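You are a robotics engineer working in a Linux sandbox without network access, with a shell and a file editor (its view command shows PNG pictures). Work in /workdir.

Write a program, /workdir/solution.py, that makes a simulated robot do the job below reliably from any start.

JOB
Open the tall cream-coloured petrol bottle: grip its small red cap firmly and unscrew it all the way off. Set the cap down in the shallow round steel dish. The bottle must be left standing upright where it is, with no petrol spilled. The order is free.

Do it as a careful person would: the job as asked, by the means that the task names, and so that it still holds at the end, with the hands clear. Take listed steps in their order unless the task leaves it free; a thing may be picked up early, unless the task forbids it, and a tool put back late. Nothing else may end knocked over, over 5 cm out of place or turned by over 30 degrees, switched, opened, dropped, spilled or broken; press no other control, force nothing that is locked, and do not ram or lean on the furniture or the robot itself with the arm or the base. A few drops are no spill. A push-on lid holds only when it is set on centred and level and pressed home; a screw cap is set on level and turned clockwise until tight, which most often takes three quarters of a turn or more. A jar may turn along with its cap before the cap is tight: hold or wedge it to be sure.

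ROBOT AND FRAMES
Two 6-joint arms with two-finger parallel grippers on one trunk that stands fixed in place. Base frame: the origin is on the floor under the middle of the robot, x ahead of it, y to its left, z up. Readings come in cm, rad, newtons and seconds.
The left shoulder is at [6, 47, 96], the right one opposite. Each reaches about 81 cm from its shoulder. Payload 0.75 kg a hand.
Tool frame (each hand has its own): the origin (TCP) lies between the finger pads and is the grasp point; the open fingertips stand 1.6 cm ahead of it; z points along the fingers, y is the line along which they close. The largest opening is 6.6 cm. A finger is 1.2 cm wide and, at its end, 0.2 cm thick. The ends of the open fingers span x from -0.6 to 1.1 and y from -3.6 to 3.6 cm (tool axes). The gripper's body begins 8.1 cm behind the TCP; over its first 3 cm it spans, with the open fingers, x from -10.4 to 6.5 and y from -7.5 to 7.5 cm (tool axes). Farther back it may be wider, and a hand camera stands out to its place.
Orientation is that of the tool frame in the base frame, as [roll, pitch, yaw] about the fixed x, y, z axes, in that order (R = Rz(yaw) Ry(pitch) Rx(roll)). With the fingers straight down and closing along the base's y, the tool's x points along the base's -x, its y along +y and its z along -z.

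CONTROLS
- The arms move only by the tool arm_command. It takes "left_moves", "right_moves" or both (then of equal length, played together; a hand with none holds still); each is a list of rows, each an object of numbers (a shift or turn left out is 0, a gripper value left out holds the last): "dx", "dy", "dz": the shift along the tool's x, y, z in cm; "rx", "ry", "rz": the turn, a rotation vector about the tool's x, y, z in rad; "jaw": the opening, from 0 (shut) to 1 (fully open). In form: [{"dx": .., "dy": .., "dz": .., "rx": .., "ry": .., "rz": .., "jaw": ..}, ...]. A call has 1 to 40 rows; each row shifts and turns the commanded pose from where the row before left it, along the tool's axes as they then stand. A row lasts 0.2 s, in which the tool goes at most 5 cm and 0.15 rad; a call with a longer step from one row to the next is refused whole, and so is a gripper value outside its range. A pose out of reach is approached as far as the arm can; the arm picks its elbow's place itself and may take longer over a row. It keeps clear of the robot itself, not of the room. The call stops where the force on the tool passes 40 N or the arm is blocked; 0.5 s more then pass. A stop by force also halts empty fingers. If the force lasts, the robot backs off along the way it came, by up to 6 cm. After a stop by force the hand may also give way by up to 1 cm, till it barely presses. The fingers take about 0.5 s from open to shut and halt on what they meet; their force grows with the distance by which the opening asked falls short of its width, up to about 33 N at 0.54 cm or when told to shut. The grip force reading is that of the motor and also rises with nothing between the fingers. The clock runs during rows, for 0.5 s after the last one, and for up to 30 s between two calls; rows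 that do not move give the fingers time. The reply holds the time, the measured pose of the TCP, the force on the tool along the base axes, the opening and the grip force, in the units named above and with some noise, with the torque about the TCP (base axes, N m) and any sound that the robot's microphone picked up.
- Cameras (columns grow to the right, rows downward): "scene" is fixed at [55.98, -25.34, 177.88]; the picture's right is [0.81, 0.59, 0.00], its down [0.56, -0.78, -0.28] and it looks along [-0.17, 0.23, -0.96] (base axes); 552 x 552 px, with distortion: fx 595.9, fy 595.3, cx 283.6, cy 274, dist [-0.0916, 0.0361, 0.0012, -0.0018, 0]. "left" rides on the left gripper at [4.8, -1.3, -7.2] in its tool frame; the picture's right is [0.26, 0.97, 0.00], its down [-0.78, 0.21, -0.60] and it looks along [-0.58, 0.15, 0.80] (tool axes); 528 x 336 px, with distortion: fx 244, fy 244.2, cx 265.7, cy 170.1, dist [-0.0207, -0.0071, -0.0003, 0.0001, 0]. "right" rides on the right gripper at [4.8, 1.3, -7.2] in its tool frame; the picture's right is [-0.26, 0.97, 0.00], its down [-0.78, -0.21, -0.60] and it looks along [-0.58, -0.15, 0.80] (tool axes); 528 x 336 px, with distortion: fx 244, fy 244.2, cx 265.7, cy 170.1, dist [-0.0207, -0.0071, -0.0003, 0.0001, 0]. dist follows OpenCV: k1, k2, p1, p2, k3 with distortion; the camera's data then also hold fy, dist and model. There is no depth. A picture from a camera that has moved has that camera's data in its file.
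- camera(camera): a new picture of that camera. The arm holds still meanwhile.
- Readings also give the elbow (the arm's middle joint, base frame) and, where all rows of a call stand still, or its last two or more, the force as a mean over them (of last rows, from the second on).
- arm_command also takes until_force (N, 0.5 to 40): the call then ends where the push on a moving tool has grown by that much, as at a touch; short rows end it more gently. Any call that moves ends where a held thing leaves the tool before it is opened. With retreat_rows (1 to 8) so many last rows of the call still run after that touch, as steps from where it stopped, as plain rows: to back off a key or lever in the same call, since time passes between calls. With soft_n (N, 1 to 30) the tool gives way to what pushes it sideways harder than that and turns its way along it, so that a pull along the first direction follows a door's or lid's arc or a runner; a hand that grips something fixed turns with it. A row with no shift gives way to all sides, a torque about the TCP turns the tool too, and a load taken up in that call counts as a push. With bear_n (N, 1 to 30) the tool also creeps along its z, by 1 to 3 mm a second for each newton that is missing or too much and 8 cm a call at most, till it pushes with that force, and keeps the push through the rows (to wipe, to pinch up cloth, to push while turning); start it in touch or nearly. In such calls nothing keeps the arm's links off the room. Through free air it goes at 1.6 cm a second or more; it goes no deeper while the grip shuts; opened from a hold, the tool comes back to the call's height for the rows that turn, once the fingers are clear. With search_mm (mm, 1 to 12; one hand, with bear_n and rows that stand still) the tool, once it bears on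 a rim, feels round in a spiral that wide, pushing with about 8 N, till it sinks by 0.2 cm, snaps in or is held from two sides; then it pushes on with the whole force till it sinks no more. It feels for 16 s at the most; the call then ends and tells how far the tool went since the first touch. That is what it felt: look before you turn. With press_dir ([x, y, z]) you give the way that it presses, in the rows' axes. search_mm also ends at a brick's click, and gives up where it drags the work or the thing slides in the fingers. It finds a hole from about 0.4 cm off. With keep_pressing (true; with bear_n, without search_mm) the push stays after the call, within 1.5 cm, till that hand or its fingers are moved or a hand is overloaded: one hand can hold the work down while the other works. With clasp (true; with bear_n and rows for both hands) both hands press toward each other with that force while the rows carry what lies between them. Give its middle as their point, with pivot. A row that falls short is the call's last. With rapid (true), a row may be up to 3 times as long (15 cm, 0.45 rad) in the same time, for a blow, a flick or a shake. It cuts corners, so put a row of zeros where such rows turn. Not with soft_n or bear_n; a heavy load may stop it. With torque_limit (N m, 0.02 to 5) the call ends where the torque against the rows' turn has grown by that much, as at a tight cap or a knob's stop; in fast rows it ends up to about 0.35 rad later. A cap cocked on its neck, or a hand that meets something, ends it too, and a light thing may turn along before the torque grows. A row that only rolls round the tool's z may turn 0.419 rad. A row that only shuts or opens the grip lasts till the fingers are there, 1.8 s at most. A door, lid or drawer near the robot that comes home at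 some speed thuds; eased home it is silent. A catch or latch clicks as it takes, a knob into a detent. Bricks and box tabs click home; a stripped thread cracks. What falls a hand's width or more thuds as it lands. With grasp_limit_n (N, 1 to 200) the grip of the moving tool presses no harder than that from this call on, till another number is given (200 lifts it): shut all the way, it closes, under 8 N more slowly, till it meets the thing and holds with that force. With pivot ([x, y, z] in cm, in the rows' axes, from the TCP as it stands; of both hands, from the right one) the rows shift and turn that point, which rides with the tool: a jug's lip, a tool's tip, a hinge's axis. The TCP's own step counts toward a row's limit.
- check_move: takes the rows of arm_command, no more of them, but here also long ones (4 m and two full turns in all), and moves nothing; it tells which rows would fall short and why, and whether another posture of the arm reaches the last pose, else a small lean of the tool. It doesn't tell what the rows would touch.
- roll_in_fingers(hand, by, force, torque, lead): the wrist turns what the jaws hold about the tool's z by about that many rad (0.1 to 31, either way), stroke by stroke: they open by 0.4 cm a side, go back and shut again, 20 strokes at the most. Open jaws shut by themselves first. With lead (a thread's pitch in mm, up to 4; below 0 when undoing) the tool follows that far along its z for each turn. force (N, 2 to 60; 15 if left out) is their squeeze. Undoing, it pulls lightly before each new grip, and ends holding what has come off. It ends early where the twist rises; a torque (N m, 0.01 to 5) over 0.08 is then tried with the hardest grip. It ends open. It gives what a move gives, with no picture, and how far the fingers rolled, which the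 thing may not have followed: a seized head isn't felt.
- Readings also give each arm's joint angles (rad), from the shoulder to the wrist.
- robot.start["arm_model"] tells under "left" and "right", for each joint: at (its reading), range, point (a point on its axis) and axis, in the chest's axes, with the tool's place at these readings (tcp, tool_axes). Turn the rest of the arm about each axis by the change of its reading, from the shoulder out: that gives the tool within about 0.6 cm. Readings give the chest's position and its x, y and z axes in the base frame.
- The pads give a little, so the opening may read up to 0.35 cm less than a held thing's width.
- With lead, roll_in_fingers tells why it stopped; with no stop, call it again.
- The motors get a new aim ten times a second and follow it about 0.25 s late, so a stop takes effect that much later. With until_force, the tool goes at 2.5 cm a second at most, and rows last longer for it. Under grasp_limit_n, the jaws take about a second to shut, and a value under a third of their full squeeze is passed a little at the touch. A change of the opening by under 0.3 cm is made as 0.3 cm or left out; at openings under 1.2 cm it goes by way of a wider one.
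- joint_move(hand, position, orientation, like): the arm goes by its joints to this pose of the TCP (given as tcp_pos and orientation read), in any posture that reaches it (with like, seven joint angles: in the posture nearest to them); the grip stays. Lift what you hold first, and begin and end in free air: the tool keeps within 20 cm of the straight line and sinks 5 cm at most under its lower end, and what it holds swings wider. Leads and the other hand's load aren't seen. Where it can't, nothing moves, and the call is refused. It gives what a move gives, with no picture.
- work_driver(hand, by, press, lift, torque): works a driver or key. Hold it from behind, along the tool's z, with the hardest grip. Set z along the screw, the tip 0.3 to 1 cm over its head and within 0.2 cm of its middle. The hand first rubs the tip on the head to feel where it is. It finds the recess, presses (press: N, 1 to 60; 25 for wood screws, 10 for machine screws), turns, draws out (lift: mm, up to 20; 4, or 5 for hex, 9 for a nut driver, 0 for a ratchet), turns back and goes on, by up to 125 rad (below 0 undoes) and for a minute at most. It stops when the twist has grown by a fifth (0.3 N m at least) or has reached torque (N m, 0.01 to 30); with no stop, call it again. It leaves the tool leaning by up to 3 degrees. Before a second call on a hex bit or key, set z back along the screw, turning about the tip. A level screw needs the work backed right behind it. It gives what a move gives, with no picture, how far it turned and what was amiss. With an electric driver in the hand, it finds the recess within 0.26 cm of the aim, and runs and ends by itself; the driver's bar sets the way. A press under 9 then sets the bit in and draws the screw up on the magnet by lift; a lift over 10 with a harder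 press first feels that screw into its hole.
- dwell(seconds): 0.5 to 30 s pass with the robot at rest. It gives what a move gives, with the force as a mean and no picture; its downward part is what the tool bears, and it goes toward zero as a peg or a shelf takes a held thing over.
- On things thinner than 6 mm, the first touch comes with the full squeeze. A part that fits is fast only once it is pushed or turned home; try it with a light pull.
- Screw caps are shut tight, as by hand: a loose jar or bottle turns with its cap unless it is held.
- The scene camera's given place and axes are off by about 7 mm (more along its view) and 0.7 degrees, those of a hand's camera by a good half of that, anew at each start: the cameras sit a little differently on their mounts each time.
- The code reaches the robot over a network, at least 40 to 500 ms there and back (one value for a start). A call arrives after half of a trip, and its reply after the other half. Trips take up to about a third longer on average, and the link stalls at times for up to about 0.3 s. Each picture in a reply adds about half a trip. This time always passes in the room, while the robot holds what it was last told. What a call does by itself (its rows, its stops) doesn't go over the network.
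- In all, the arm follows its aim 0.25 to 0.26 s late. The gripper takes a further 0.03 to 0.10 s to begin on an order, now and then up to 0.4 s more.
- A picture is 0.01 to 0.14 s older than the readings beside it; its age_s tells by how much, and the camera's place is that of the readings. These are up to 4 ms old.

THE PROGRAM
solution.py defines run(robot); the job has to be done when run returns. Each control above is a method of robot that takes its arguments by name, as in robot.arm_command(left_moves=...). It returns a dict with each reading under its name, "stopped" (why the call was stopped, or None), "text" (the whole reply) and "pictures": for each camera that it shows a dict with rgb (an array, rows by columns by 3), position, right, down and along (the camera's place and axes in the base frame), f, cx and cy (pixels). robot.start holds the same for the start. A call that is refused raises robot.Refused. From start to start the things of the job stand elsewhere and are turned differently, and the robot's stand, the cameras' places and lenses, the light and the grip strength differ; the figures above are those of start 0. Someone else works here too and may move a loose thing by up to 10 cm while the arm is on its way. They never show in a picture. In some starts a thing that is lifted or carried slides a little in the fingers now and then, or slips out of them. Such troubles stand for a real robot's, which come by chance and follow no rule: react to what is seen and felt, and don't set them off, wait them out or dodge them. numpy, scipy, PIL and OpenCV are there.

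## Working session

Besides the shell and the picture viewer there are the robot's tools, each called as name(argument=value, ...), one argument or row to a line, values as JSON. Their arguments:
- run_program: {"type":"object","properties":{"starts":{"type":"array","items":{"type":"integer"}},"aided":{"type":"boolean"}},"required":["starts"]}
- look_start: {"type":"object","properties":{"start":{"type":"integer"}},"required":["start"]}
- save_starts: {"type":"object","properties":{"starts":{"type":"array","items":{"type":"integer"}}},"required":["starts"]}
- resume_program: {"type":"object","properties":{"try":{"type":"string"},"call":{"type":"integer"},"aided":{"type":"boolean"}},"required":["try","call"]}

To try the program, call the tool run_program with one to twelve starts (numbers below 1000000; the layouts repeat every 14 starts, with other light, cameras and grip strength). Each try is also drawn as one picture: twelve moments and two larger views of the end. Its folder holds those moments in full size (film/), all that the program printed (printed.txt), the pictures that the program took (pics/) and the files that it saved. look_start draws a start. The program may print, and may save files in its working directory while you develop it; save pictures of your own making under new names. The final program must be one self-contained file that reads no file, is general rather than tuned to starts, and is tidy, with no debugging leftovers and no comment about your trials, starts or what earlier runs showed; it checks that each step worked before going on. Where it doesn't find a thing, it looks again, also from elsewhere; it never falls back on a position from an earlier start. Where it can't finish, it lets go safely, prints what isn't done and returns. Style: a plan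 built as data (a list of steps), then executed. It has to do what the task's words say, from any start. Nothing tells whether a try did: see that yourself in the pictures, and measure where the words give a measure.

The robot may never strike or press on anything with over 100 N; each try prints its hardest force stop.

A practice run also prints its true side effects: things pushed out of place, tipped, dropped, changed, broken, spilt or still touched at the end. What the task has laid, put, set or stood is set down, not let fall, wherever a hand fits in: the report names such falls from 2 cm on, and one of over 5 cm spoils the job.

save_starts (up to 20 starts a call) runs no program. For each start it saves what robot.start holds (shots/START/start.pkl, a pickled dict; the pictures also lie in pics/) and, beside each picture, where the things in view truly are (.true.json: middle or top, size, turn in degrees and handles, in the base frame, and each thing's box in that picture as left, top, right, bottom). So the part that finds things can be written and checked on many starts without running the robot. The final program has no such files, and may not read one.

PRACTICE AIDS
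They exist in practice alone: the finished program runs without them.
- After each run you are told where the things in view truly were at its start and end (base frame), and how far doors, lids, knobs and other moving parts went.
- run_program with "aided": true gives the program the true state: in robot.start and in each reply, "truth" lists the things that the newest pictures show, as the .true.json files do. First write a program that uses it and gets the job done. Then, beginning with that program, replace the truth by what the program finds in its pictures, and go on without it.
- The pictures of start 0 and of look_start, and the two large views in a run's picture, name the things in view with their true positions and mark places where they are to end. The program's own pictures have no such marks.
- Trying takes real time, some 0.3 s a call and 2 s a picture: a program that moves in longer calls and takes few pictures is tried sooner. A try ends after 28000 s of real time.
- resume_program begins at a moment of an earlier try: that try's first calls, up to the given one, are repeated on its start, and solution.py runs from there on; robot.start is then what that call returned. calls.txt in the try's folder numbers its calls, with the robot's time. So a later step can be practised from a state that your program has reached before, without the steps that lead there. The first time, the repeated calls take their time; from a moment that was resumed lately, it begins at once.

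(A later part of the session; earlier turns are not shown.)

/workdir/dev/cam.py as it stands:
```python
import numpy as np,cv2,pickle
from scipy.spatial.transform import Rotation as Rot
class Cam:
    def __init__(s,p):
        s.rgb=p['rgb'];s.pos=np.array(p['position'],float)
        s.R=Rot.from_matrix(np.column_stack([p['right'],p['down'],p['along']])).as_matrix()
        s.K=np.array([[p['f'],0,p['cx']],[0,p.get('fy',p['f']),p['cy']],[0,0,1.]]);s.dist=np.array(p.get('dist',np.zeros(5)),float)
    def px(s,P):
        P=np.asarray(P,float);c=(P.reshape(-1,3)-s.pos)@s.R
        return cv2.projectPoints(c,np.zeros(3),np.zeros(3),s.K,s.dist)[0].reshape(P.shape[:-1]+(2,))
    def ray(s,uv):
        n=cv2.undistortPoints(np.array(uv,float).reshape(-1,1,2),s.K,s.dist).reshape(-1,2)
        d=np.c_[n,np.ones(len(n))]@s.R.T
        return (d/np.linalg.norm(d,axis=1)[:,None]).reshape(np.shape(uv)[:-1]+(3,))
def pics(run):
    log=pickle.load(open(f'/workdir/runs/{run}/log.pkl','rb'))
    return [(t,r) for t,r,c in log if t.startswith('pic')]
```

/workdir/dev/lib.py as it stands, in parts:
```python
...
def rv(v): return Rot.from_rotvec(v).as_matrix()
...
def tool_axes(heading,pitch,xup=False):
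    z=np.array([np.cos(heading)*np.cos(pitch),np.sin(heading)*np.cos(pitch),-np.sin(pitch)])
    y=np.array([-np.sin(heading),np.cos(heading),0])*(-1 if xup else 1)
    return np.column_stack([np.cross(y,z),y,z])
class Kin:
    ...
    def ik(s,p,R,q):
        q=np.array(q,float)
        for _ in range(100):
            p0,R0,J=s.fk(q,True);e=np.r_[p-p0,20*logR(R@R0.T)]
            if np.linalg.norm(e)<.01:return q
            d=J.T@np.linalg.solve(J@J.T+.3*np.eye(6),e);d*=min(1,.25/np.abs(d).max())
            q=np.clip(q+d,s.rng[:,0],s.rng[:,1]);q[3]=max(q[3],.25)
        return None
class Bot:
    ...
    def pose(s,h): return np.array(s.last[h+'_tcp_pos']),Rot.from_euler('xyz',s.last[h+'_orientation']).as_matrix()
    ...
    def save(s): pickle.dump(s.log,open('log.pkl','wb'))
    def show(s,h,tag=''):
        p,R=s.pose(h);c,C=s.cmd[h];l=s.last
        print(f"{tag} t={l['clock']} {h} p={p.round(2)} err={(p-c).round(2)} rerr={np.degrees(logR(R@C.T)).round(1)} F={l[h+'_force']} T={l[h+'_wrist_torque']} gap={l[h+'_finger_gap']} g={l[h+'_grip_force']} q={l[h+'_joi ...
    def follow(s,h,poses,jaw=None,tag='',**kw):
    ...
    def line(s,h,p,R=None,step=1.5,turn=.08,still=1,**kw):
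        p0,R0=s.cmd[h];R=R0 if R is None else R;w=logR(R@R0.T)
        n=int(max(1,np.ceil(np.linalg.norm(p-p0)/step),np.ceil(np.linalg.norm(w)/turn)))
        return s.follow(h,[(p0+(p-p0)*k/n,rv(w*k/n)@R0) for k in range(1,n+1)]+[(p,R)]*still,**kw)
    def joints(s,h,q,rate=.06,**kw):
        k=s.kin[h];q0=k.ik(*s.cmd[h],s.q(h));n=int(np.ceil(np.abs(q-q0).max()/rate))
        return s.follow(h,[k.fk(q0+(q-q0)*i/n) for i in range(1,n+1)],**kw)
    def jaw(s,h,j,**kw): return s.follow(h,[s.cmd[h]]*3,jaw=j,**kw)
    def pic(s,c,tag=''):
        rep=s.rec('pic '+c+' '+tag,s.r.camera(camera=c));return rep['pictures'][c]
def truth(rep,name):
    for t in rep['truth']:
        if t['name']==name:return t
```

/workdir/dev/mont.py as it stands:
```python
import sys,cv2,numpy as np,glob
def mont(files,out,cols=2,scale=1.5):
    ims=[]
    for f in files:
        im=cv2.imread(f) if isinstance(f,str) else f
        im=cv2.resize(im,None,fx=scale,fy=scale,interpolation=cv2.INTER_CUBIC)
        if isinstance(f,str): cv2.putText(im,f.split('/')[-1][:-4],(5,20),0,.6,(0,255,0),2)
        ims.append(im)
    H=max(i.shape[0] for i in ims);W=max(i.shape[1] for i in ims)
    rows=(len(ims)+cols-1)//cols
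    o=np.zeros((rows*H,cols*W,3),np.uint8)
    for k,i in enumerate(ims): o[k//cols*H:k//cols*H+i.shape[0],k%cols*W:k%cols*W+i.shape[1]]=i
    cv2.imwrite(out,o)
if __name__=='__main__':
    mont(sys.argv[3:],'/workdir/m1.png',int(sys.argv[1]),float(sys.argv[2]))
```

View /workdir/m1.png

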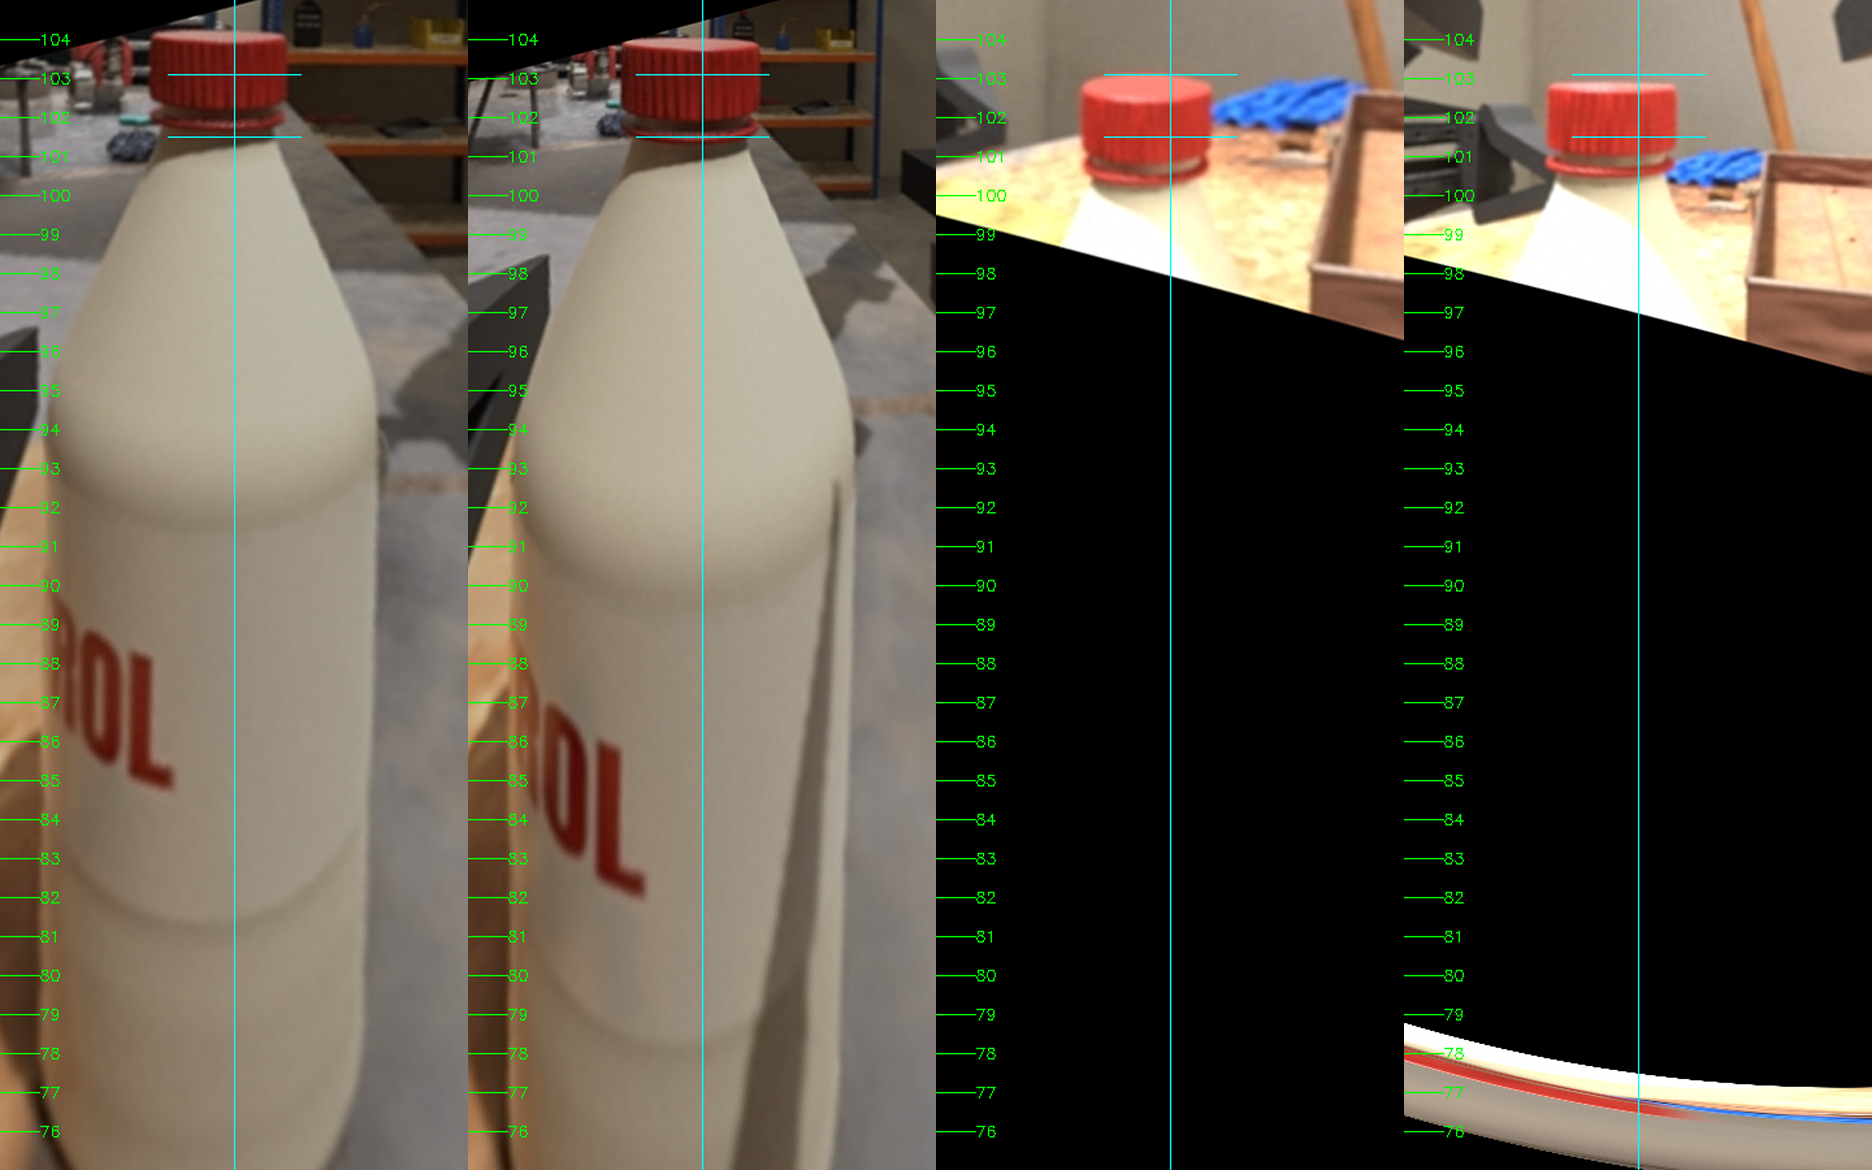

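```bash
cd /workdir/dev; cat > vis.py <<'EOF'
from scipy import ndimage as ndi
CAP_R,CAP_H=1.7,1.6
def redness(rgb):
    r,g,b=np.moveaxis(cv2.GaussianBlur(rgb.astype('f4'),(0,0),.6),2,0)
    return (r-g-1.2*np.maximum(g-b,0))/(r+g+b+40)
def ring(r,axis,n=48):
    u=np.cross(axis,[1,0,0] if abs(axis[0])<.9 else [0,1,0]);u/=np.linalg.norm(u);a=np.arange(n)*2*np.pi/n
    return r*(np.outer(np.cos(a),u)+np.outer(np.sin(a),np.cross(axis,u)))
def outline(cam,c,shape,n=80):
    uv=cam.px(c+shape);h=cv2.convexHull(uv.astype('f4'),returnPoints=False).ravel();h=np.r_[h,h[0]]
    s=np.r_[0,np.cumsum(np.linalg.norm(np.diff(uv[h],axis=0),axis=1))];t=np.arange(n)*s[-1]/n
    P=np.column_stack([np.interp(t,s,shape[h,k]) for k in range(3)]);q=cam.px(c+P)
    d=np.roll(q,-1,0)-np.roll(q,1,0);N=np.c_[d[:,1],-d[:,0]]/np.linalg.norm(d,axis=1)[:,None]
    if (N*(q-q.mean(0))).sum()<0:N=-N
    return P,q,N
def sample(f,uv): return ndi.map_coordinates(f,[uv[...,1],uv[...,0]],order=1,cval=np.nan)
def drops(f,q,N,w):
    t=np.arange(-w,w+.01,.25);p=q[:,None]+t[:,None]*N[:,None]
    g=np.nan_to_num(sample(f,p-N[:,None])-sample(f,p+N[:,None]))
    k=(g*(1-.3*(t/w)**2)).argmax(1)
    return t[k],g[np.arange(len(q)),k]
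def fit_cap(cam,c,axis=UP,f=None):
    f=redness(cam.rgb) if f is None else f
    shape=np.r_[ring(CAP_R,axis)+axis*CAP_H/2,ring(CAP_R,axis)-axis*CAP_H/2];c=np.array(c,float)
    for w in(10,8,6,4,3,2,2):
        P,q,N=outline(cam,c,shape);t,g=drops(f,q,N,w)
        J=np.column_stack([((cam.px(c+P+.01*e)-q)*N).sum(1)/.01 for e in np.eye(3)])
        w0=np.clip(g/.1,0,1);d=np.zeros(3)
        for _ in range(6):
            W=w0/(1+((t-J@d)/(w/4))**2);d=np.linalg.solve(J.T@(W[:,None]*J)+np.eye(3),J.T@(W*t))
        c+=d
    return c,np.mean((abs(t-J@d)<1.3)&(g>.04)),q
def blob_cap(cam,guess):
    f=redness(cam.rgb);m=cv2.morphologyEx((f>.2).astype('u1'),cv2.MORPH_OPEN,np.ones((5,5),'u1'))
    n,lab,st,ce=cv2.connectedComponentsWithStats(m);best=None
    shape=np.r_[ring(CAP_R,UP)+UP*CAP_H/2,ring(CAP_R,UP)-UP*CAP_H/2]
    for i in range(1,n):
        if st[i,4]<150:continue
        d=cam.ray(ce[i]);dist=np.linalg.norm(guess-cam.pos)
        a=cv2.contourArea(cv2.convexHull(cam.px(cam.pos+d*dist+shape).astype('f4')))
        c=cam.pos+d*dist*np.sqrt(a/st[i,4])
        if np.linalg.norm(c-guess)>6:continue
        c,s,q=fit_cap(cam,c,f=f)
        if best is None or s>best[1]:best=(c,s,q)
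    return best
EOF
cat > t3.py <<'EOF'
from cam import *
from mont import mont
UP=np.array([0,0,1.])
exec(open('vis.py').read())
np.set_printoptions(precision=2,suppress=True,linewidth=200)
P=pics('002_start0');ims=[]
for t,r in P:
    c=t.split()[1]
    cam=Cam(r['pictures'][c]);b=np.array([53.7,.6,102.3])
    c,s,q=blob_cap(cam,b);print(t,c-b,s)
    im=cv2.resize(cam.rgb[:,:,::-1],None,fx=4,fy=4,interpolation=cv2.INTER_CUBIC)
    for u in q: cv2.circle(im,tuple(((u+.5)*4).astype(int)),1,(0,255,0),-1)
    m=((q.mean(0)+.5)*4).astype(int);y=max(0,m[1]-200)
    ims.append(im[y:y+400,m[0]-200:m[0]+200])
mont(ims,'/workdir/m1.png',3,1)
# median hand pictures over the starts
o=[]
for c in('left','right'):
    A=np.array([pickle.load(open(f'../shots/{i}/start.pkl','rb'))['pictures'][c]['rgb'] for i in range(20)]).astype('f4')
    A=A/A.mean((1,2,3),keepdims=True)*90
    o.append((255*(A.mean(0)/255).clip(0,1)**.6).astype('u1')[:,:,::-1])
mont(o,'/workdir/m2.png',2,1.6)
for i in range(6):
    s=pickle.load(open(f'../shots/{i}/start.pkl','rb'))
    for c in('left','right'):
        cam=Cam(s['pictures'][c]);R=Rot.from_euler('xyz',s[c+'_orientation']).as_matrix()
        print(i,c,R.T@(cam.pos-s[c+'_tcp_pos']),(R.T@cam.R)[:,2],cam.K[0,0],cam.K[:2,2],cam.rgb.shape,cam.dist)
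EOF
python3 t3.py
```

```text
pic left  [ 0.24 -1.06  0.77] 0.8Traceback (most recent call last):
  File "/workdir/dev/t3.py", line 10, in <module>
    c,s,q=blob_cap(cam,b);print(t,c-b,s)
    ^^^^^
TypeError: cannot unpack non-iterable NoneType object
```

View /workdir/m1.png

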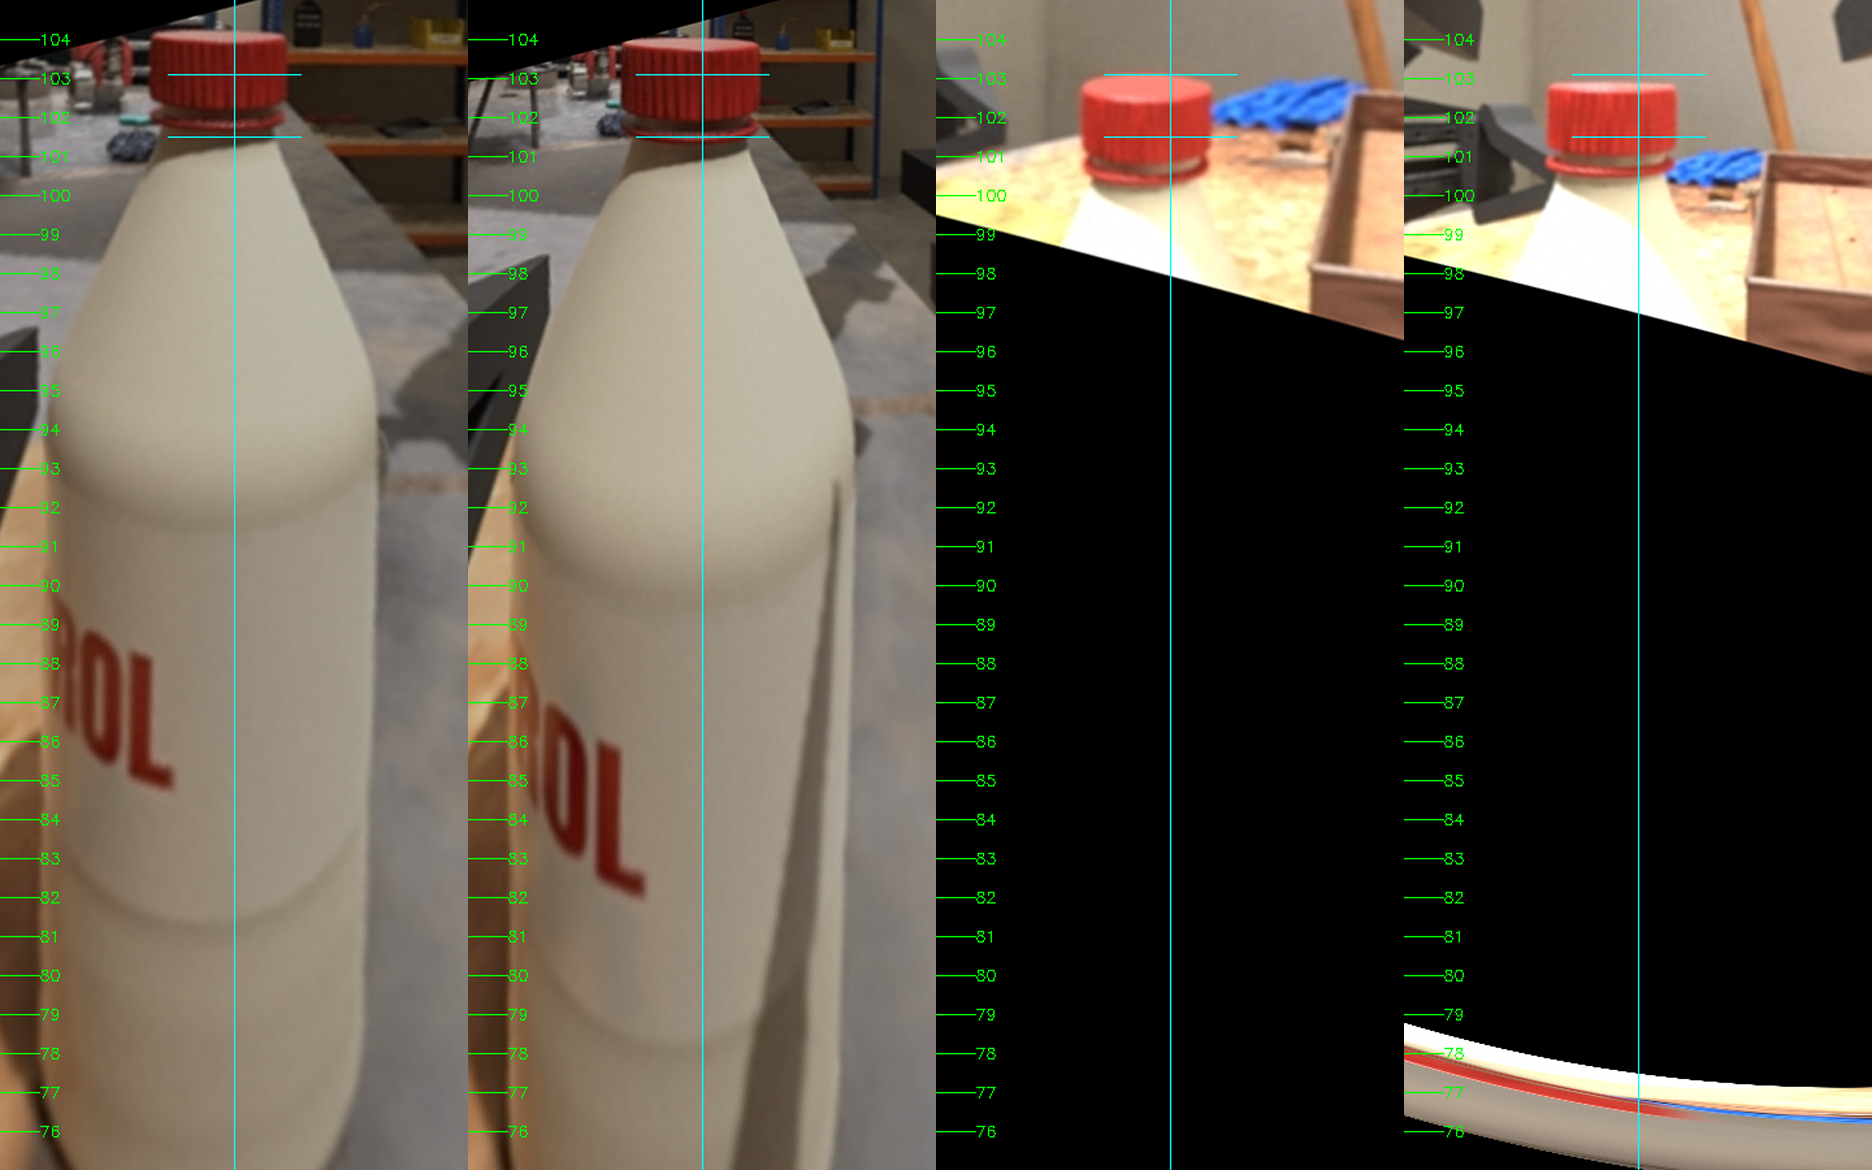

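```bash
cd /workdir/dev; sed -i "s/^    c=t.split()\[1\]$/    c=t.split()[1]\n    if c=='scene':continue/" t3.py; python3 t3.py
```

```text
pic left  [ 0.24 -1.06  0.77] 0.8
pic right  [ 0.69  1.51 -1.2 ] 0.825
pic left  [ 0.23 -1.18  0.77] 0.8125
pic left  [ 0.08 -0.72  0.57] 0.75
pic right  [ 0.33  1.23 -1.05] 0.8
pic left  [0.32 0.1  0.72] 0.6625
pic right  [ 0.26  1.15 -0.34] 0.7375
0 left [ 4.87 -1.31 -7.23] [-0.58  0.15  0.8 ] 244.0 [265.7 170.1] (336, 528, 3) [-0.02 -0.01 -0.    0.    0.  ]
0 right [ 4.79  1.38 -7.19] [-0.58 -0.15  0.8 ] 244.0 [265.7 170.1] (336, 528, 3) [-0.02 -0.01 -0.    0.    0.  ]
1 left [ 4.89 -1.27 -7.25] [-0.58  0.15  0.8 ] 244.0 [265.7 170.1] (336, 528, 3) [-0.02 -0.01 -0.    0.    0.  ]
1 right [ 4.78  1.37 -7.22] [-0.58 -0.15  0.8 ] 244.0 [265.7 170.1] (336, 528, 3) [-0.02 -0.01 -0.    0.    0.  ]
2 left [ 4.92 -1.26 -7.24] [-0.58  0.15  0.8 ] 244.0 [265.7 170.1] (336, 528, 3) [-0.02 -0.01 -0.    0.    0.  ]
2 right [ 4.79  1.38 -7.2 ] [-0.58 -0.15  0.8 ] 244.0 [265.7 170.1] (336, 528, 3) [-0.02 -0.01 -0.    0.    0.  ]
3 left [ 4.89 -1.25 -7.23] [-0.58  0.15  0.8 ] 244.0 [265.7 170.1] (336, 528, 3) [-0.02 -0.01 -0.    0.    0.  ]
3 right [ 4.97  1.42 -7.07] [-0.57 -0.15  0.8 ] 244.0 [265.7 170.1] (336, 528, 3) [-0.02 -0.01 -0.    0.    0.  ]
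4 left [ 4.89 -1.29 -7.27] [-0.58  0.15  0.8 ] 244.0 [265.7 170.1] (336, 528, 3) [-0.02 -0.01 -0.    0.    0.  ]
4 right [ 4.79  1.36 -7.19] [-0.58 -0.15  0.8 ] 244.0 [265.7 170.1] (336, 528, 3) [-0.02 -0.01 -0.    0.    0.  ]
5 left [ 4.92 -1.27 -7.25] [-0.58  0.15  0.8 ] 244.0 [265.7 170.1] (336, 528, 3) [-0.02 -0.01 -0.    0.    0.  ]
5 right [ 4.78  1.36 -7.19] [-0.58 -0.15  0.8 ] 244.0 [265.7 170.1] (336, 528, 3) [-0.02 -0.01 -0.    0.    0.  ]
```

View /workdir/m1.png

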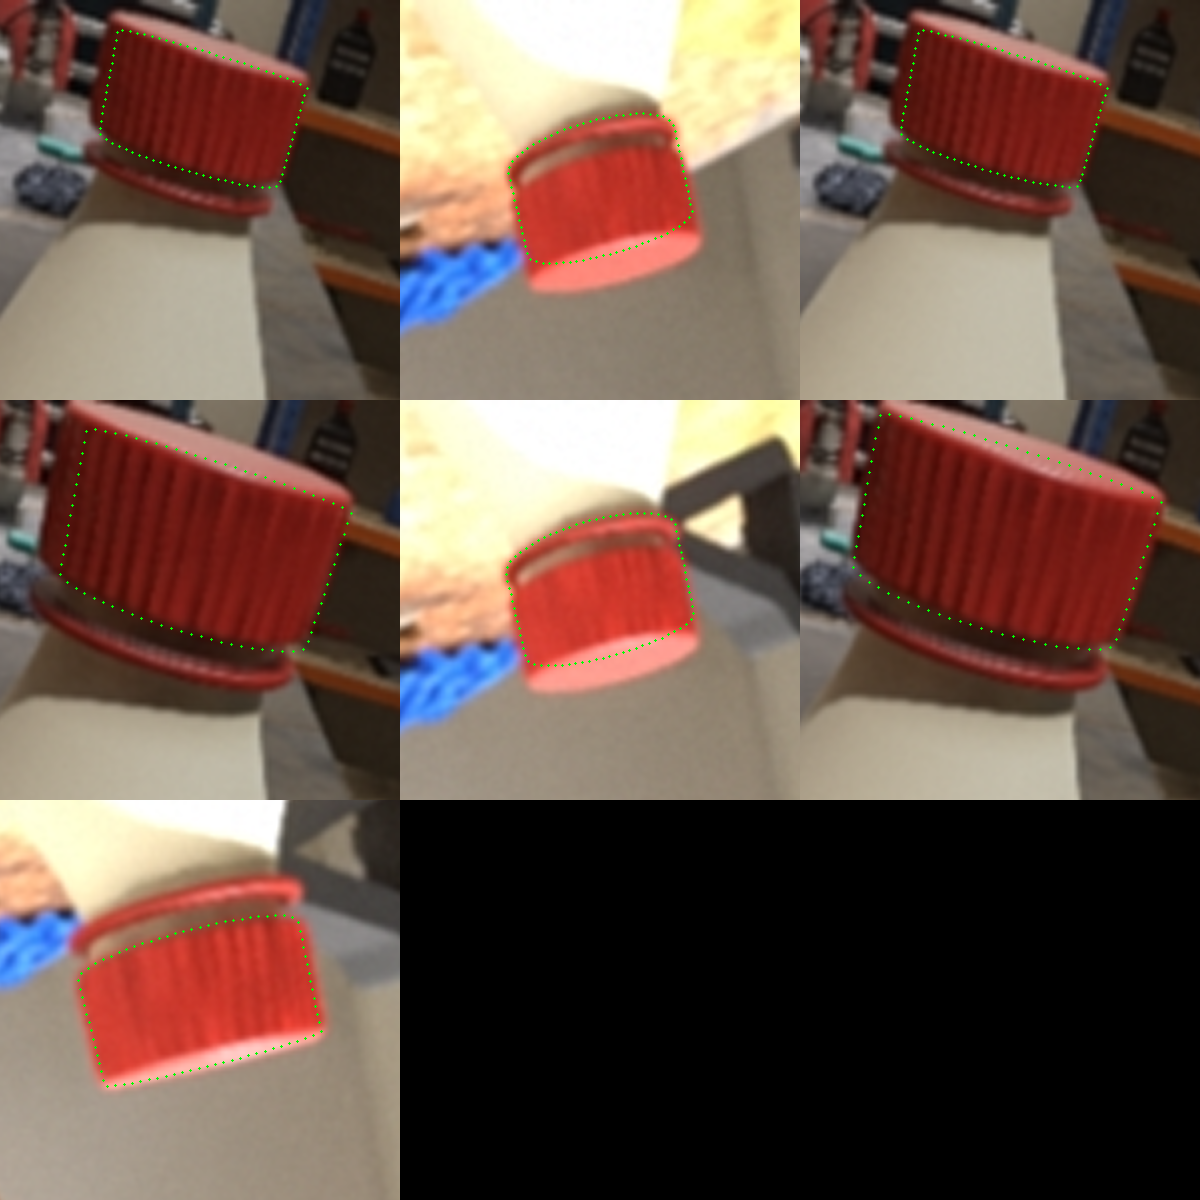

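```bash
cd /workdir/dev; cat > vis.py <<'EOF'
from scipy import ndimage as ndi
CAP_R,CAP_H=1.7,1.6
COLLAR_H=.22
def red_fields(rgb):
    r,g,b=np.moveaxis(cv2.GaussianBlur(rgb.astype('f4'),(0,0),.6),2,0)
    lin=r-g-1.2*np.maximum(g-b,0)
    return np.maximum(lin/(r+g+b+40),0),np.maximum(lin,0)
def sample(f,uv): return ndi.map_coordinates(f,[uv[...,1],uv[...,0]],order=1,cval=np.nan)
def unit(v): return v/np.linalg.norm(v,axis=-1,keepdims=True)
def cap_edges(cam,c,axis,drop):
    """points on the edges of cap and collar, from c, and the way in which the red ends at each"""
    to=cam.pos-c;h=to@axis;front=to-h*axis;d=np.linalg.norm(front);front/=d;side=np.cross(axis,front)
    a0=np.arccos(min(CAP_R/d,.99))
    def arc(a,z): return CAP_R*(np.outer(np.cos(a),front)+np.outer(np.sin(a),side))+z*axis
    near=np.linspace(-a0,a0,24)*.8;far=np.pi+np.linspace(-1,1,24)*(np.pi-a0)*.8
    up=np.tile(axis,(24,1));E=[]
    for s in(1,-1):
        P=arc(np.full(14,s*a0),0);E.append((P+np.outer(np.linspace(-.65,.65,14),axis),np.tile(axis,(14,1)),P))
    for a,z,out in [(near,CAP_H/2,1),(near,-CAP_H/2,-1)]+[(far,CAP_H/2,1)]*int(h>CAP_H/2)+[(near,-drop+COLLAR_H/2,1),(near,-drop-COLLAR_H/2,-1)]:
        E.append((arc(a,z),arc(a+np.pi/2,0),out*up))
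    P,T,O=(np.concatenate(x) for x in zip(*E))
    q=cam.px(c+P);t=unit(cam.px(c+P+.01*T)-q);N=np.c_[t[:,1],-t[:,0]]
    N*=np.sign(((cam.px(c+P+.01*O)-q)*N).sum(1))[:,None]
    return P,q,N
def drops(f,q,N,w):
    t=np.arange(-w,w+.01,.2);p=q[:,None]+t[:,None]*N[:,None]
    g=np.nan_to_num(sample(f,p-.8*N[:,None])-sample(f,p+.8*N[:,None]))
    k=(g*(1-.3*(t/w)**2)).argmax(1)
    return t[k],g[np.arange(len(q)),k]
def fit_cap(cam,c,axis=UP,fields=None,span=.8,drops_=(1.25,)):
    f,lin=fields or red_fields(cam.rgb)
    gy,gx=np.gradient(cv2.GaussianBlur(f,(0,0),.8));H,W=f.shape
    best=(-9,)
    r=int(span*cam.K[0,0]/((c-cam.pos)@cam.R[:,2]));S=np.stack(np.meshgrid(np.arange(-r,r+1),np.arange(-r,r+1)),-1).reshape(-1,1,2)
    for k in np.exp(np.linspace(-.25,.25,15)):
        ck=cam.pos+(c-cam.pos)*k
        for drop in drops_:
            P,q,N=cap_edges(cam,ck,axis,drop);u=np.round(q).astype(int)+S
            x=u[...,0].clip(0,W-1);y=u[...,1].clip(0,H-1)
            s=-((gx[y,x]*N[:,0]+gy[y,x]*N[:,1]).clip(-.06,.06)*((x==u[...,0])&(y==u[...,1]))).sum(1)
            i=s.argmax()
            if s[i]>best[0]:best=(s[i],cam.pos+cam.ray(cam.px(ck)+S[i,0])*np.linalg.norm(ck-cam.pos),drop)
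    _,c,drop=best;axis=np.array(axis,float);a0=axis.copy()
    look=unit(c-cam.pos);roll=0
    for w in(2.4,2,1.6,1.6):
        P,q,N=cap_edges(cam,c,axis,drop);t,_=drops(lin,q,N,w);p=q+t[:,None]*N
        g=np.nan_to_num(sample(f,p-1.5*N)-sample(f,p+1.5*N))
        col=(np.arange(len(P))>=len(P)-48)[:,None]
        J=np.column_stack([((cam.px(c+P+.01*e)-q)*N).sum(1)/.01 for e in [*np.eye(3),-axis*col,np.cross(look,P)]])
        w0=np.clip(g/.1,0,1);d=np.zeros(5)
        for _ in range(6):
            Wt=w0/(1+((t-J@d)/.6)**2);d=np.linalg.solve(J.T@(Wt[:,None]*J)+np.diag([1,1,1,10,300]),J.T@(Wt*t))
        c=c+d[:3];drop+=d[3];roll+=d[4];axis=Rot.from_rotvec(look*roll).apply(a0)
    return dict(c=c,drop=drop,roll=roll,axis=axis,score=np.mean((abs(t-J@d)<1)&(g>.04)),q=cap_edges(cam,c,axis,drop)[1],raw=best[0])
def blob_cap(cam,guess,near=6,**kw):
    F=red_fields(cam.rgb);m=cv2.morphologyEx((F[0]>.2).astype('u1'),cv2.MORPH_OPEN,np.ones((7,7),'u1'))
    n,lab,st,ce=cv2.connectedComponentsWithStats(m);best=None
    for i in range(1,n):
        if st[i,4]<150:continue
        d=cam.ray(ce[i]);dist=np.linalg.norm(guess-cam.pos)
        a=cv2.contourArea(cv2.convexHull(cap_edges(cam,cam.pos+d*dist,UP,1.25)[1][:-48].astype('f4')))
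        c=cam.pos+d*dist*np.sqrt(a/st[i,4])
        if np.linalg.norm(c-guess)>near:continue
        r=fit_cap(cam,c,fields=F,**kw)
        if best is None or r['raw']>best['raw']:best=r
    return best
EOF
cat > t3.py <<'EOF'
from cam import *
from mont import mont
import sys,time
UP=np.array([0,0,1.])
exec(open('vis.py').read())
np.set_printoptions(precision=2,suppress=True,linewidth=200)
P=pics(sys.argv[1]);ims=[]
for t,r in P:
    c=t.split()[1]
    if c=='scene':continue
    cam=Cam(r['pictures'][c]);b=np.array([53.7,.6,102.3]);t0=time.time()
    f=blob_cap(cam,b,drops_=(1.25,1.45,1.65));print(t,f['c']-b,{k:round(f[k],3) for k in('drop','roll','score','raw')},time.time()-t0);q=f['q']
    im=cv2.resize(cam.rgb[:,:,::-1],None,fx=4,fy=4,interpolation=cv2.INTER_CUBIC)
    for u in q: cv2.circle(im,tuple(((u+.5)*4).astype(int)),1,(0,255,0),-1)
    m=((q.mean(0)+.5)*4).astype(int);y=max(0,m[1]-200)
    ims.append(im[y:y+400,m[0]-200:m[0]+200])
mont(ims,'/workdir/m1.png',4,1)
EOF
python3 t3.py 002_start0
```

```text
pic left  [0.43 0.4  1.02] {'drop': np.float64(1.195), 'roll': np.float64(0.011), 'score': np.float64(0.953), 'raw': np.float64(7.18)} 0.1378934383392334
pic right  [ 0.19  1.03 -0.43] {'drop': np.float64(1.195), 'roll': np.float64(0.013), 'score': np.float64(0.939), 'raw': np.float64(6.991)} 0.08827590942382812
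pic left  [0.43 0.38 1.02] {'drop': np.float64(1.199), 'roll': np.float64(0.011), 'score': np.float64(0.939), 'raw': np.float64(7.112)} 0.1466052532196045
pic left  [0.31 0.32 0.8 ] {'drop': np.float64(1.196), 'roll': np.float64(0.0), 'score': np.float64(0.838), 'raw': np.float64(6.542)} 0.25066590309143066
pic right  [ 0.18  1.03 -0.43] {'drop': np.float64(1.191), 'roll': np.float64(0.012), 'score': np.float64(0.959), 'raw': np.float64(6.85)} 0.08009719848632812
pic left  [0.32 0.36 0.82] {'drop': np.float64(1.202), 'roll': np.float64(-0.005), 'score': np.float64(0.824), 'raw': np.float64(6.507)} 0.22646665573120117
pic right  [ 0.09  0.99 -0.31] {'drop': np.float64(1.18), 'roll': np.float64(0.017), 'score': np.float64(1.0), 'raw': np.float64(7.49)} 0.1387951374053955
```

View /workdir/m1.png

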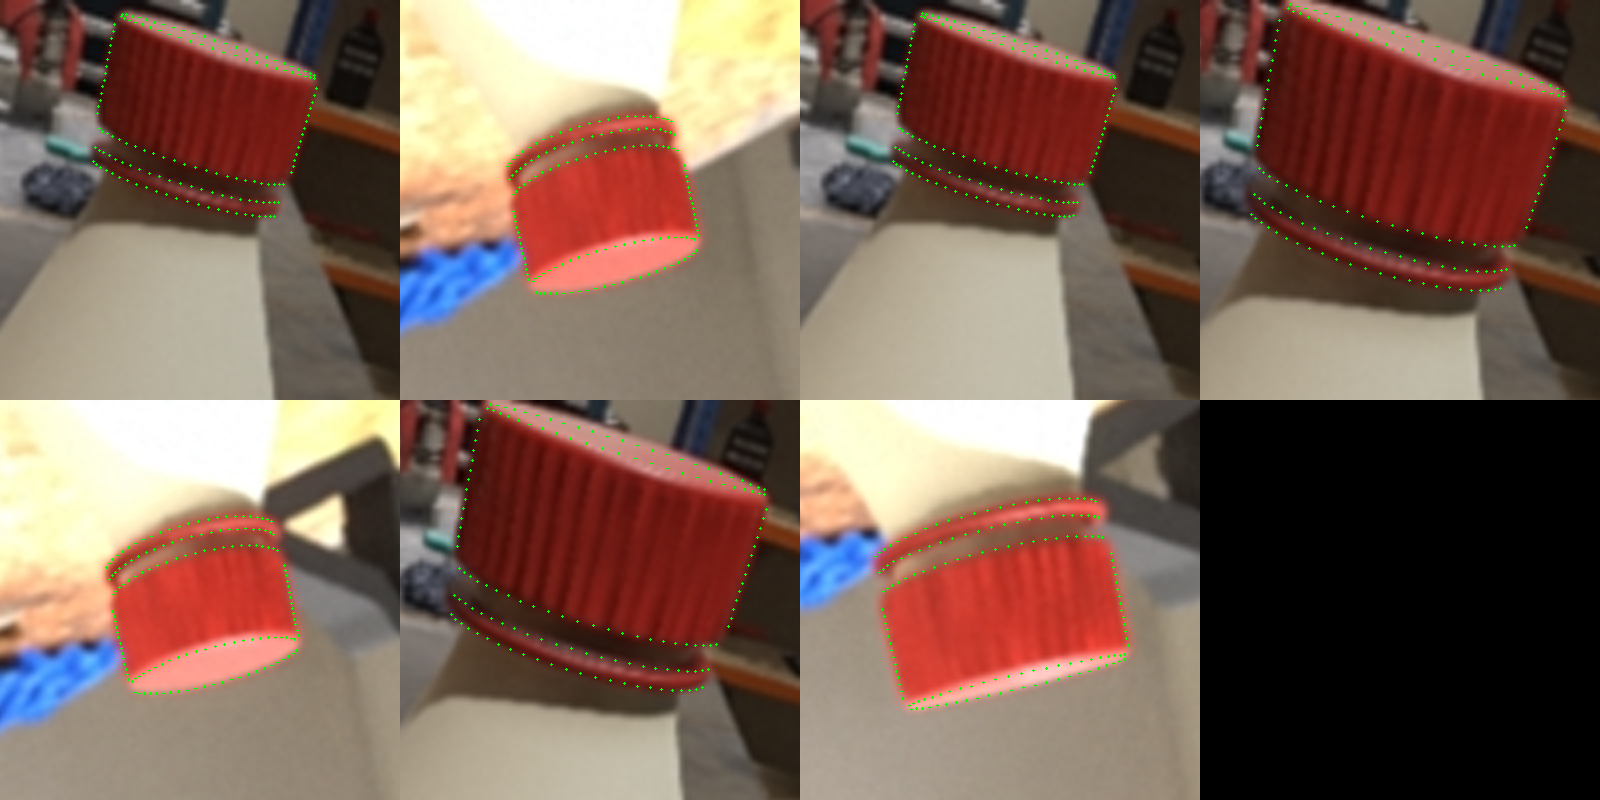

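View /workdir/m2.png

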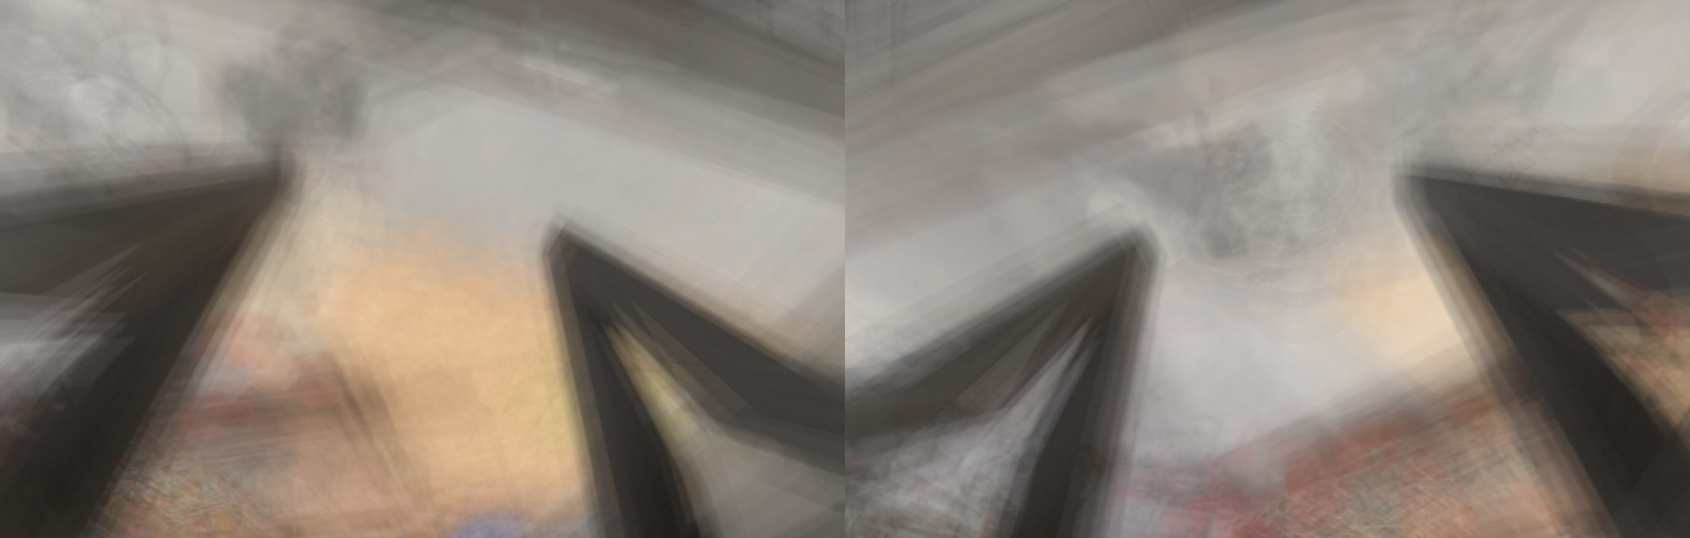

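```bash
cd /workdir/dev; cat > e2.py <<'EOF'
def tr(B):
    t={x['name']:x for x in B.last['truth']}
    print('   TRUTH',[(n[:6],t[n]['centre'],t[n].get('yaw'),t[n].get('tilt')) for n in('lid','petrol bottle') if n in t])
def look(B,h,guess):
    f=blob_cap(Cam(B.pic(h)),guess,drops_=(1.2,1.4,1.6,1.8))
    p,R=B.pose(h)
    if f is None: print('  none');return guess
    print('  cap',h,f['c'],'tool',R.T@(f['c']-p),{k:round(float(f[k]),3) for k in('drop','roll','score','raw')});tr(B)
    return f['c']
def settle(B,h,goal,R=None,n=2,**kw):
    for i in range(n):
        e=goal-B.pose(h)[0]
        if np.linalg.norm(e)<.12:break
        B.line(h,B.cmd[h][0]+e,R,step=.8,tag='settle',**kw)
def run(robot):
    np.set_printoptions(precision=2,suppress=True,linewidth=200)
    B=Bot(robot)
    try:
        c=np.array(truth(robot.start,'lid')['centre'])
        B.line('left',B.cmd['left'][0]+[3,18,0],step=3,tag='aside')
        R=tool_axes(np.radians(-90),np.radians(-8),True);fw=np.array([0,-1,0.])
        q=B.kin['left'].ik(c-2.5*UP-11*fw,R,[.5,.6,0,1.5,1.8,1.2,.9]);print(q)
        B.joints('left',q,rate=.1,tag='pre')
        cl=look(B,'left',c)
        settle(B,'left',cl-2.5*UP-4.5*fw,n=1);cl=look(B,'left',cl)
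        settle(B,'left',cl-2.5*UP);cl=look(B,'left',cl)
        settle(B,'left',cl-3.4*UP);cl=look(B,'left',cl)
        B.jaw('left',0,tag='hold');cl=look(B,'left',cl)
        hd=np.arctan2(c[1]+47,c[0]-6);p=np.radians(30);sw=np.radians(30)
        Rr=tool_axes(hd-sw,p);off=np.array([.3,0,.5])
        B.line('right',B.cmd['right'][0]+[3,-12,0],step=3,tag='aside')
        q=B.kin['right'].ik(c-9*Rr[:,2],Rr,B.q('right'));print(q)
        B.joints('right',q,rate=.1,tag='pre')
        cr=look(B,'right',c)
        settle(B,'right',cr-Rr@(off+[0,0,4]),n=1);cr=look(B,'right',cr)
        for k in range(14):
            settle(B,'right',cr-Rr@off,n=1);cr=look(B,'right',cr)
            B.jaw('right',0,tag='grip')
            p0,R0=B.cmd['right'];piv=p0+R0@off
            arc=[(piv+rv(UP*a)@(p0-piv),rv(UP*a)@R0) for a in np.linspace(0,2*sw,21)]
            B.follow('right',arc[1:],tag='turn %d'%k);B.show('left')
            cr2=look(B,'right',cr);cl=look(B,'left',cl)
            if k<2:B.pic('scene')
            p1,R1=B.cmd['right']
            B.line('right',p1+UP*1.0,step=.3,tag='pull');B.show('left')
            look(B,'right',cr);cl=look(B,'left',cl)
            t={x['name']:x for x in B.last['truth']}
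            if t['lid']['centre'][2]-t['petrol bottle']['centre'][2]>12.7:break
            B.line('right',p1,step=.5,tag='unpull')
            B.jaw('right',1,tag='open');look(B,'right',cr)
            B.follow('right',arc[-3::-2],tag='back')
            cr=look(B,'right',cr)
        B.line('right',B.cmd['right'][0]+UP*3,step=.5,tag='lift');B.pic('right');B.pic('left');B.pic('scene');tr(B)
    finally:
        B.save()
EOF
cat lib.py cam.py vis.py e2.py > ../solution.py
```

```text
(no output)
```

run_program(
  starts=[0],
  aided=true,
)

```text
start 0: the program ran to its end; ended at 128 s after 89 calls; force stops 0; side effects: petrol bottle is still touched; petrol bottle/cap is still touched; picture: runs/003_start0/film.png
truly, at the start (base frame, cm): petrol bottle middle [53.7, 0.6, 90.4], turned 119.0 degrees; lid middle [53.7, 0.6, 102.3], turned 119.0 degrees; screw dish middle [51.8, -16.5, 80.1], turned -106.0 degrees
truly, at the end (base frame, cm): petrol bottle middle [53.7, 0.9, 90.4], turned 120.0 degrees; lid middle [54.4, 0.6, 107.5], turned 53.0 degrees; screw dish middle [51.8, -16.5, 80.1], turned -106.0 degrees; knitted cap middle [91.0, -5.2, 89.6]; toolbox hasp middle [93.6, 18.0, 88.4], turned to -0.0 degrees (shut 186.0, open 0.0)
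truly, parts that move: toolbox hasp turns from 186 (shut) to 0 (open) degrees: -0 at the start, -0 to -0 on the way, -0 at the end
.018, 'score': 0.992, 'raw': 6.444}
   TRUTH [('lid', [53.7, 0.9, 102.6], -6.0, 0), ('petrol', [53.7, 0.9, 90.4], 120.0, 0)]
settle t=113.3 right p=[ 53.87   1.28 103.49] err=[-0.4   0.27  0.1 ] rerr=[ 0.2  0.5 -0. ] F=[-12.3, -20.1, -4.2] T=[0.22, -0.15, 0.27] gap=6.58 g=0.1 q=[0.951, 0.696, 0.0, 0.927, -0.862, 0.805, 1.079] stop=None
  cap right [ 54.19   1.26 102.97] tool [ 0.29 -0.1   0.52] {'drop': 1.452, 'roll': 0.019, 'score': 0.976, 'raw': 6.407}
   TRUTH [('lid', [53.7, 0.9, 102.6], -6.0, 0), ('petrol', [53.7, 0.9, 90.4], 120.0, 0)]
grip t=115.6 right p=[ 53.96   1.25 103.6 ] err=[-0.31  0.24  0.21] rerr=[ 0.1  0.2 -0.2] F=[-4.4, -5.9, 1.6] T=[0.0, 0.17, -0.02] gap=3.17 g=33.0 q=[0.951, 0.7, 0.0, 0.922, -0.866, 0.81, 1.079] stop=None
turn 4 t=120.3 right p=[ 53.36   1.62 103.42] err=[-1.11  0.81  0.03] rerr=[-0.1  0.5  0.6] F=[-21.0, -9.9, -3.5] T=[0.04, -0.22, -0.31] gap=3.17 g=33.5 q=[0.637, 0.691, 0.0, 0.941, 0.869, 0.798, -1.073] stop=None
 t=120.3 left p=[54.3   1.47 99.7 ] err=[0.43 0.21 0.77] rerr=[-1.1 -0.3  0.5] F=[6.5, -2.8, 2.7] T=[-0.08, -0.03, -0.05] gap=4.16 g=30.1 q=[0.492, 0.922, 0.0, 1.093, 1.951, 1.201, 1.009] stop=None
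  cap right [ 53.46   1.95 102.88] tool [ 0.29 -0.02  0.57] {'drop': 1.2, 'roll': 0.013, 'score': 0.565, 'raw': 3.716}
   TRUTH [('lid', [53.8, 0.9, 103.4], 53.0, 1), ('petrol', [53.7, 0.9, 90.4], 120.0, 0)]
  cap left [ 54.12   1.64 103.76] tool [4.04 0.15 0.47] {'drop': 1.9, 'roll': 0.033, 'score': 0.516, 'raw': 2.964}
   TRUTH [('lid', [53.8, 0.9, 103.4], 53.0, 1), ('petrol', [53.7, 0.9, 90.4], 120.0, 0)]
pull t=123.6 right p=[ 54.03   1.25 104.38] err=[-0.44  0.44 -0.01] rerr=[-0.   0.3  0.2] F=[-19.5, -11.2, -5.0] T=[0.23, -0.2, -0.28] gap=3.17 g=33.2 q=[0.625, 0.698, 0.0, 0.899, 0.848, 0.822, -1.044] stop=None
 t=123.6 left p=[54.27  1.44 99.7 ] err=[0.4  0.18 0.77] rerr=[-1.1 -0.4  0.6] F=[5.7, -3.0, 4.3] T=[0.13, -0.06, 0.18] gap=4.16 g=29.9 q=[0.492, 0.922, 0.0, 1.093, 1.951, 1.201, 1.007] stop=None
  cap right [ 54.18   1.55 103.84] tool [ 0.31 -0.07  0.56] {'drop': 1.772, 'roll': 0.006, 'score': 0.532, 'raw': 3.586}
   TRUTH [('lid', [54.5, 0.6, 104.4], 52.0, 1), ('petrol', [53.7, 0.9, 90.4], 120.0, 0)]
  none
lift t=126.8 right p=[ 54.04   1.23 107.5 ] err=[-0.43  0.42  0.11] rerr=[0.1 0.1 0.3] F=[-21.5, -13.8, -7.0] T=[0.3, -0.21, -0.26] gap=3.17 g=33.4 q=[0.625, 0.702, 0.0, 0.789, 0.784, 0.894, -0.946] stop=None
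   TRUTH [('lid', [54.4, 0.6, 107.5], 53.0, 1), ('petrol', [53.7, 0.9, 90.4], 120.0, 0)]
```

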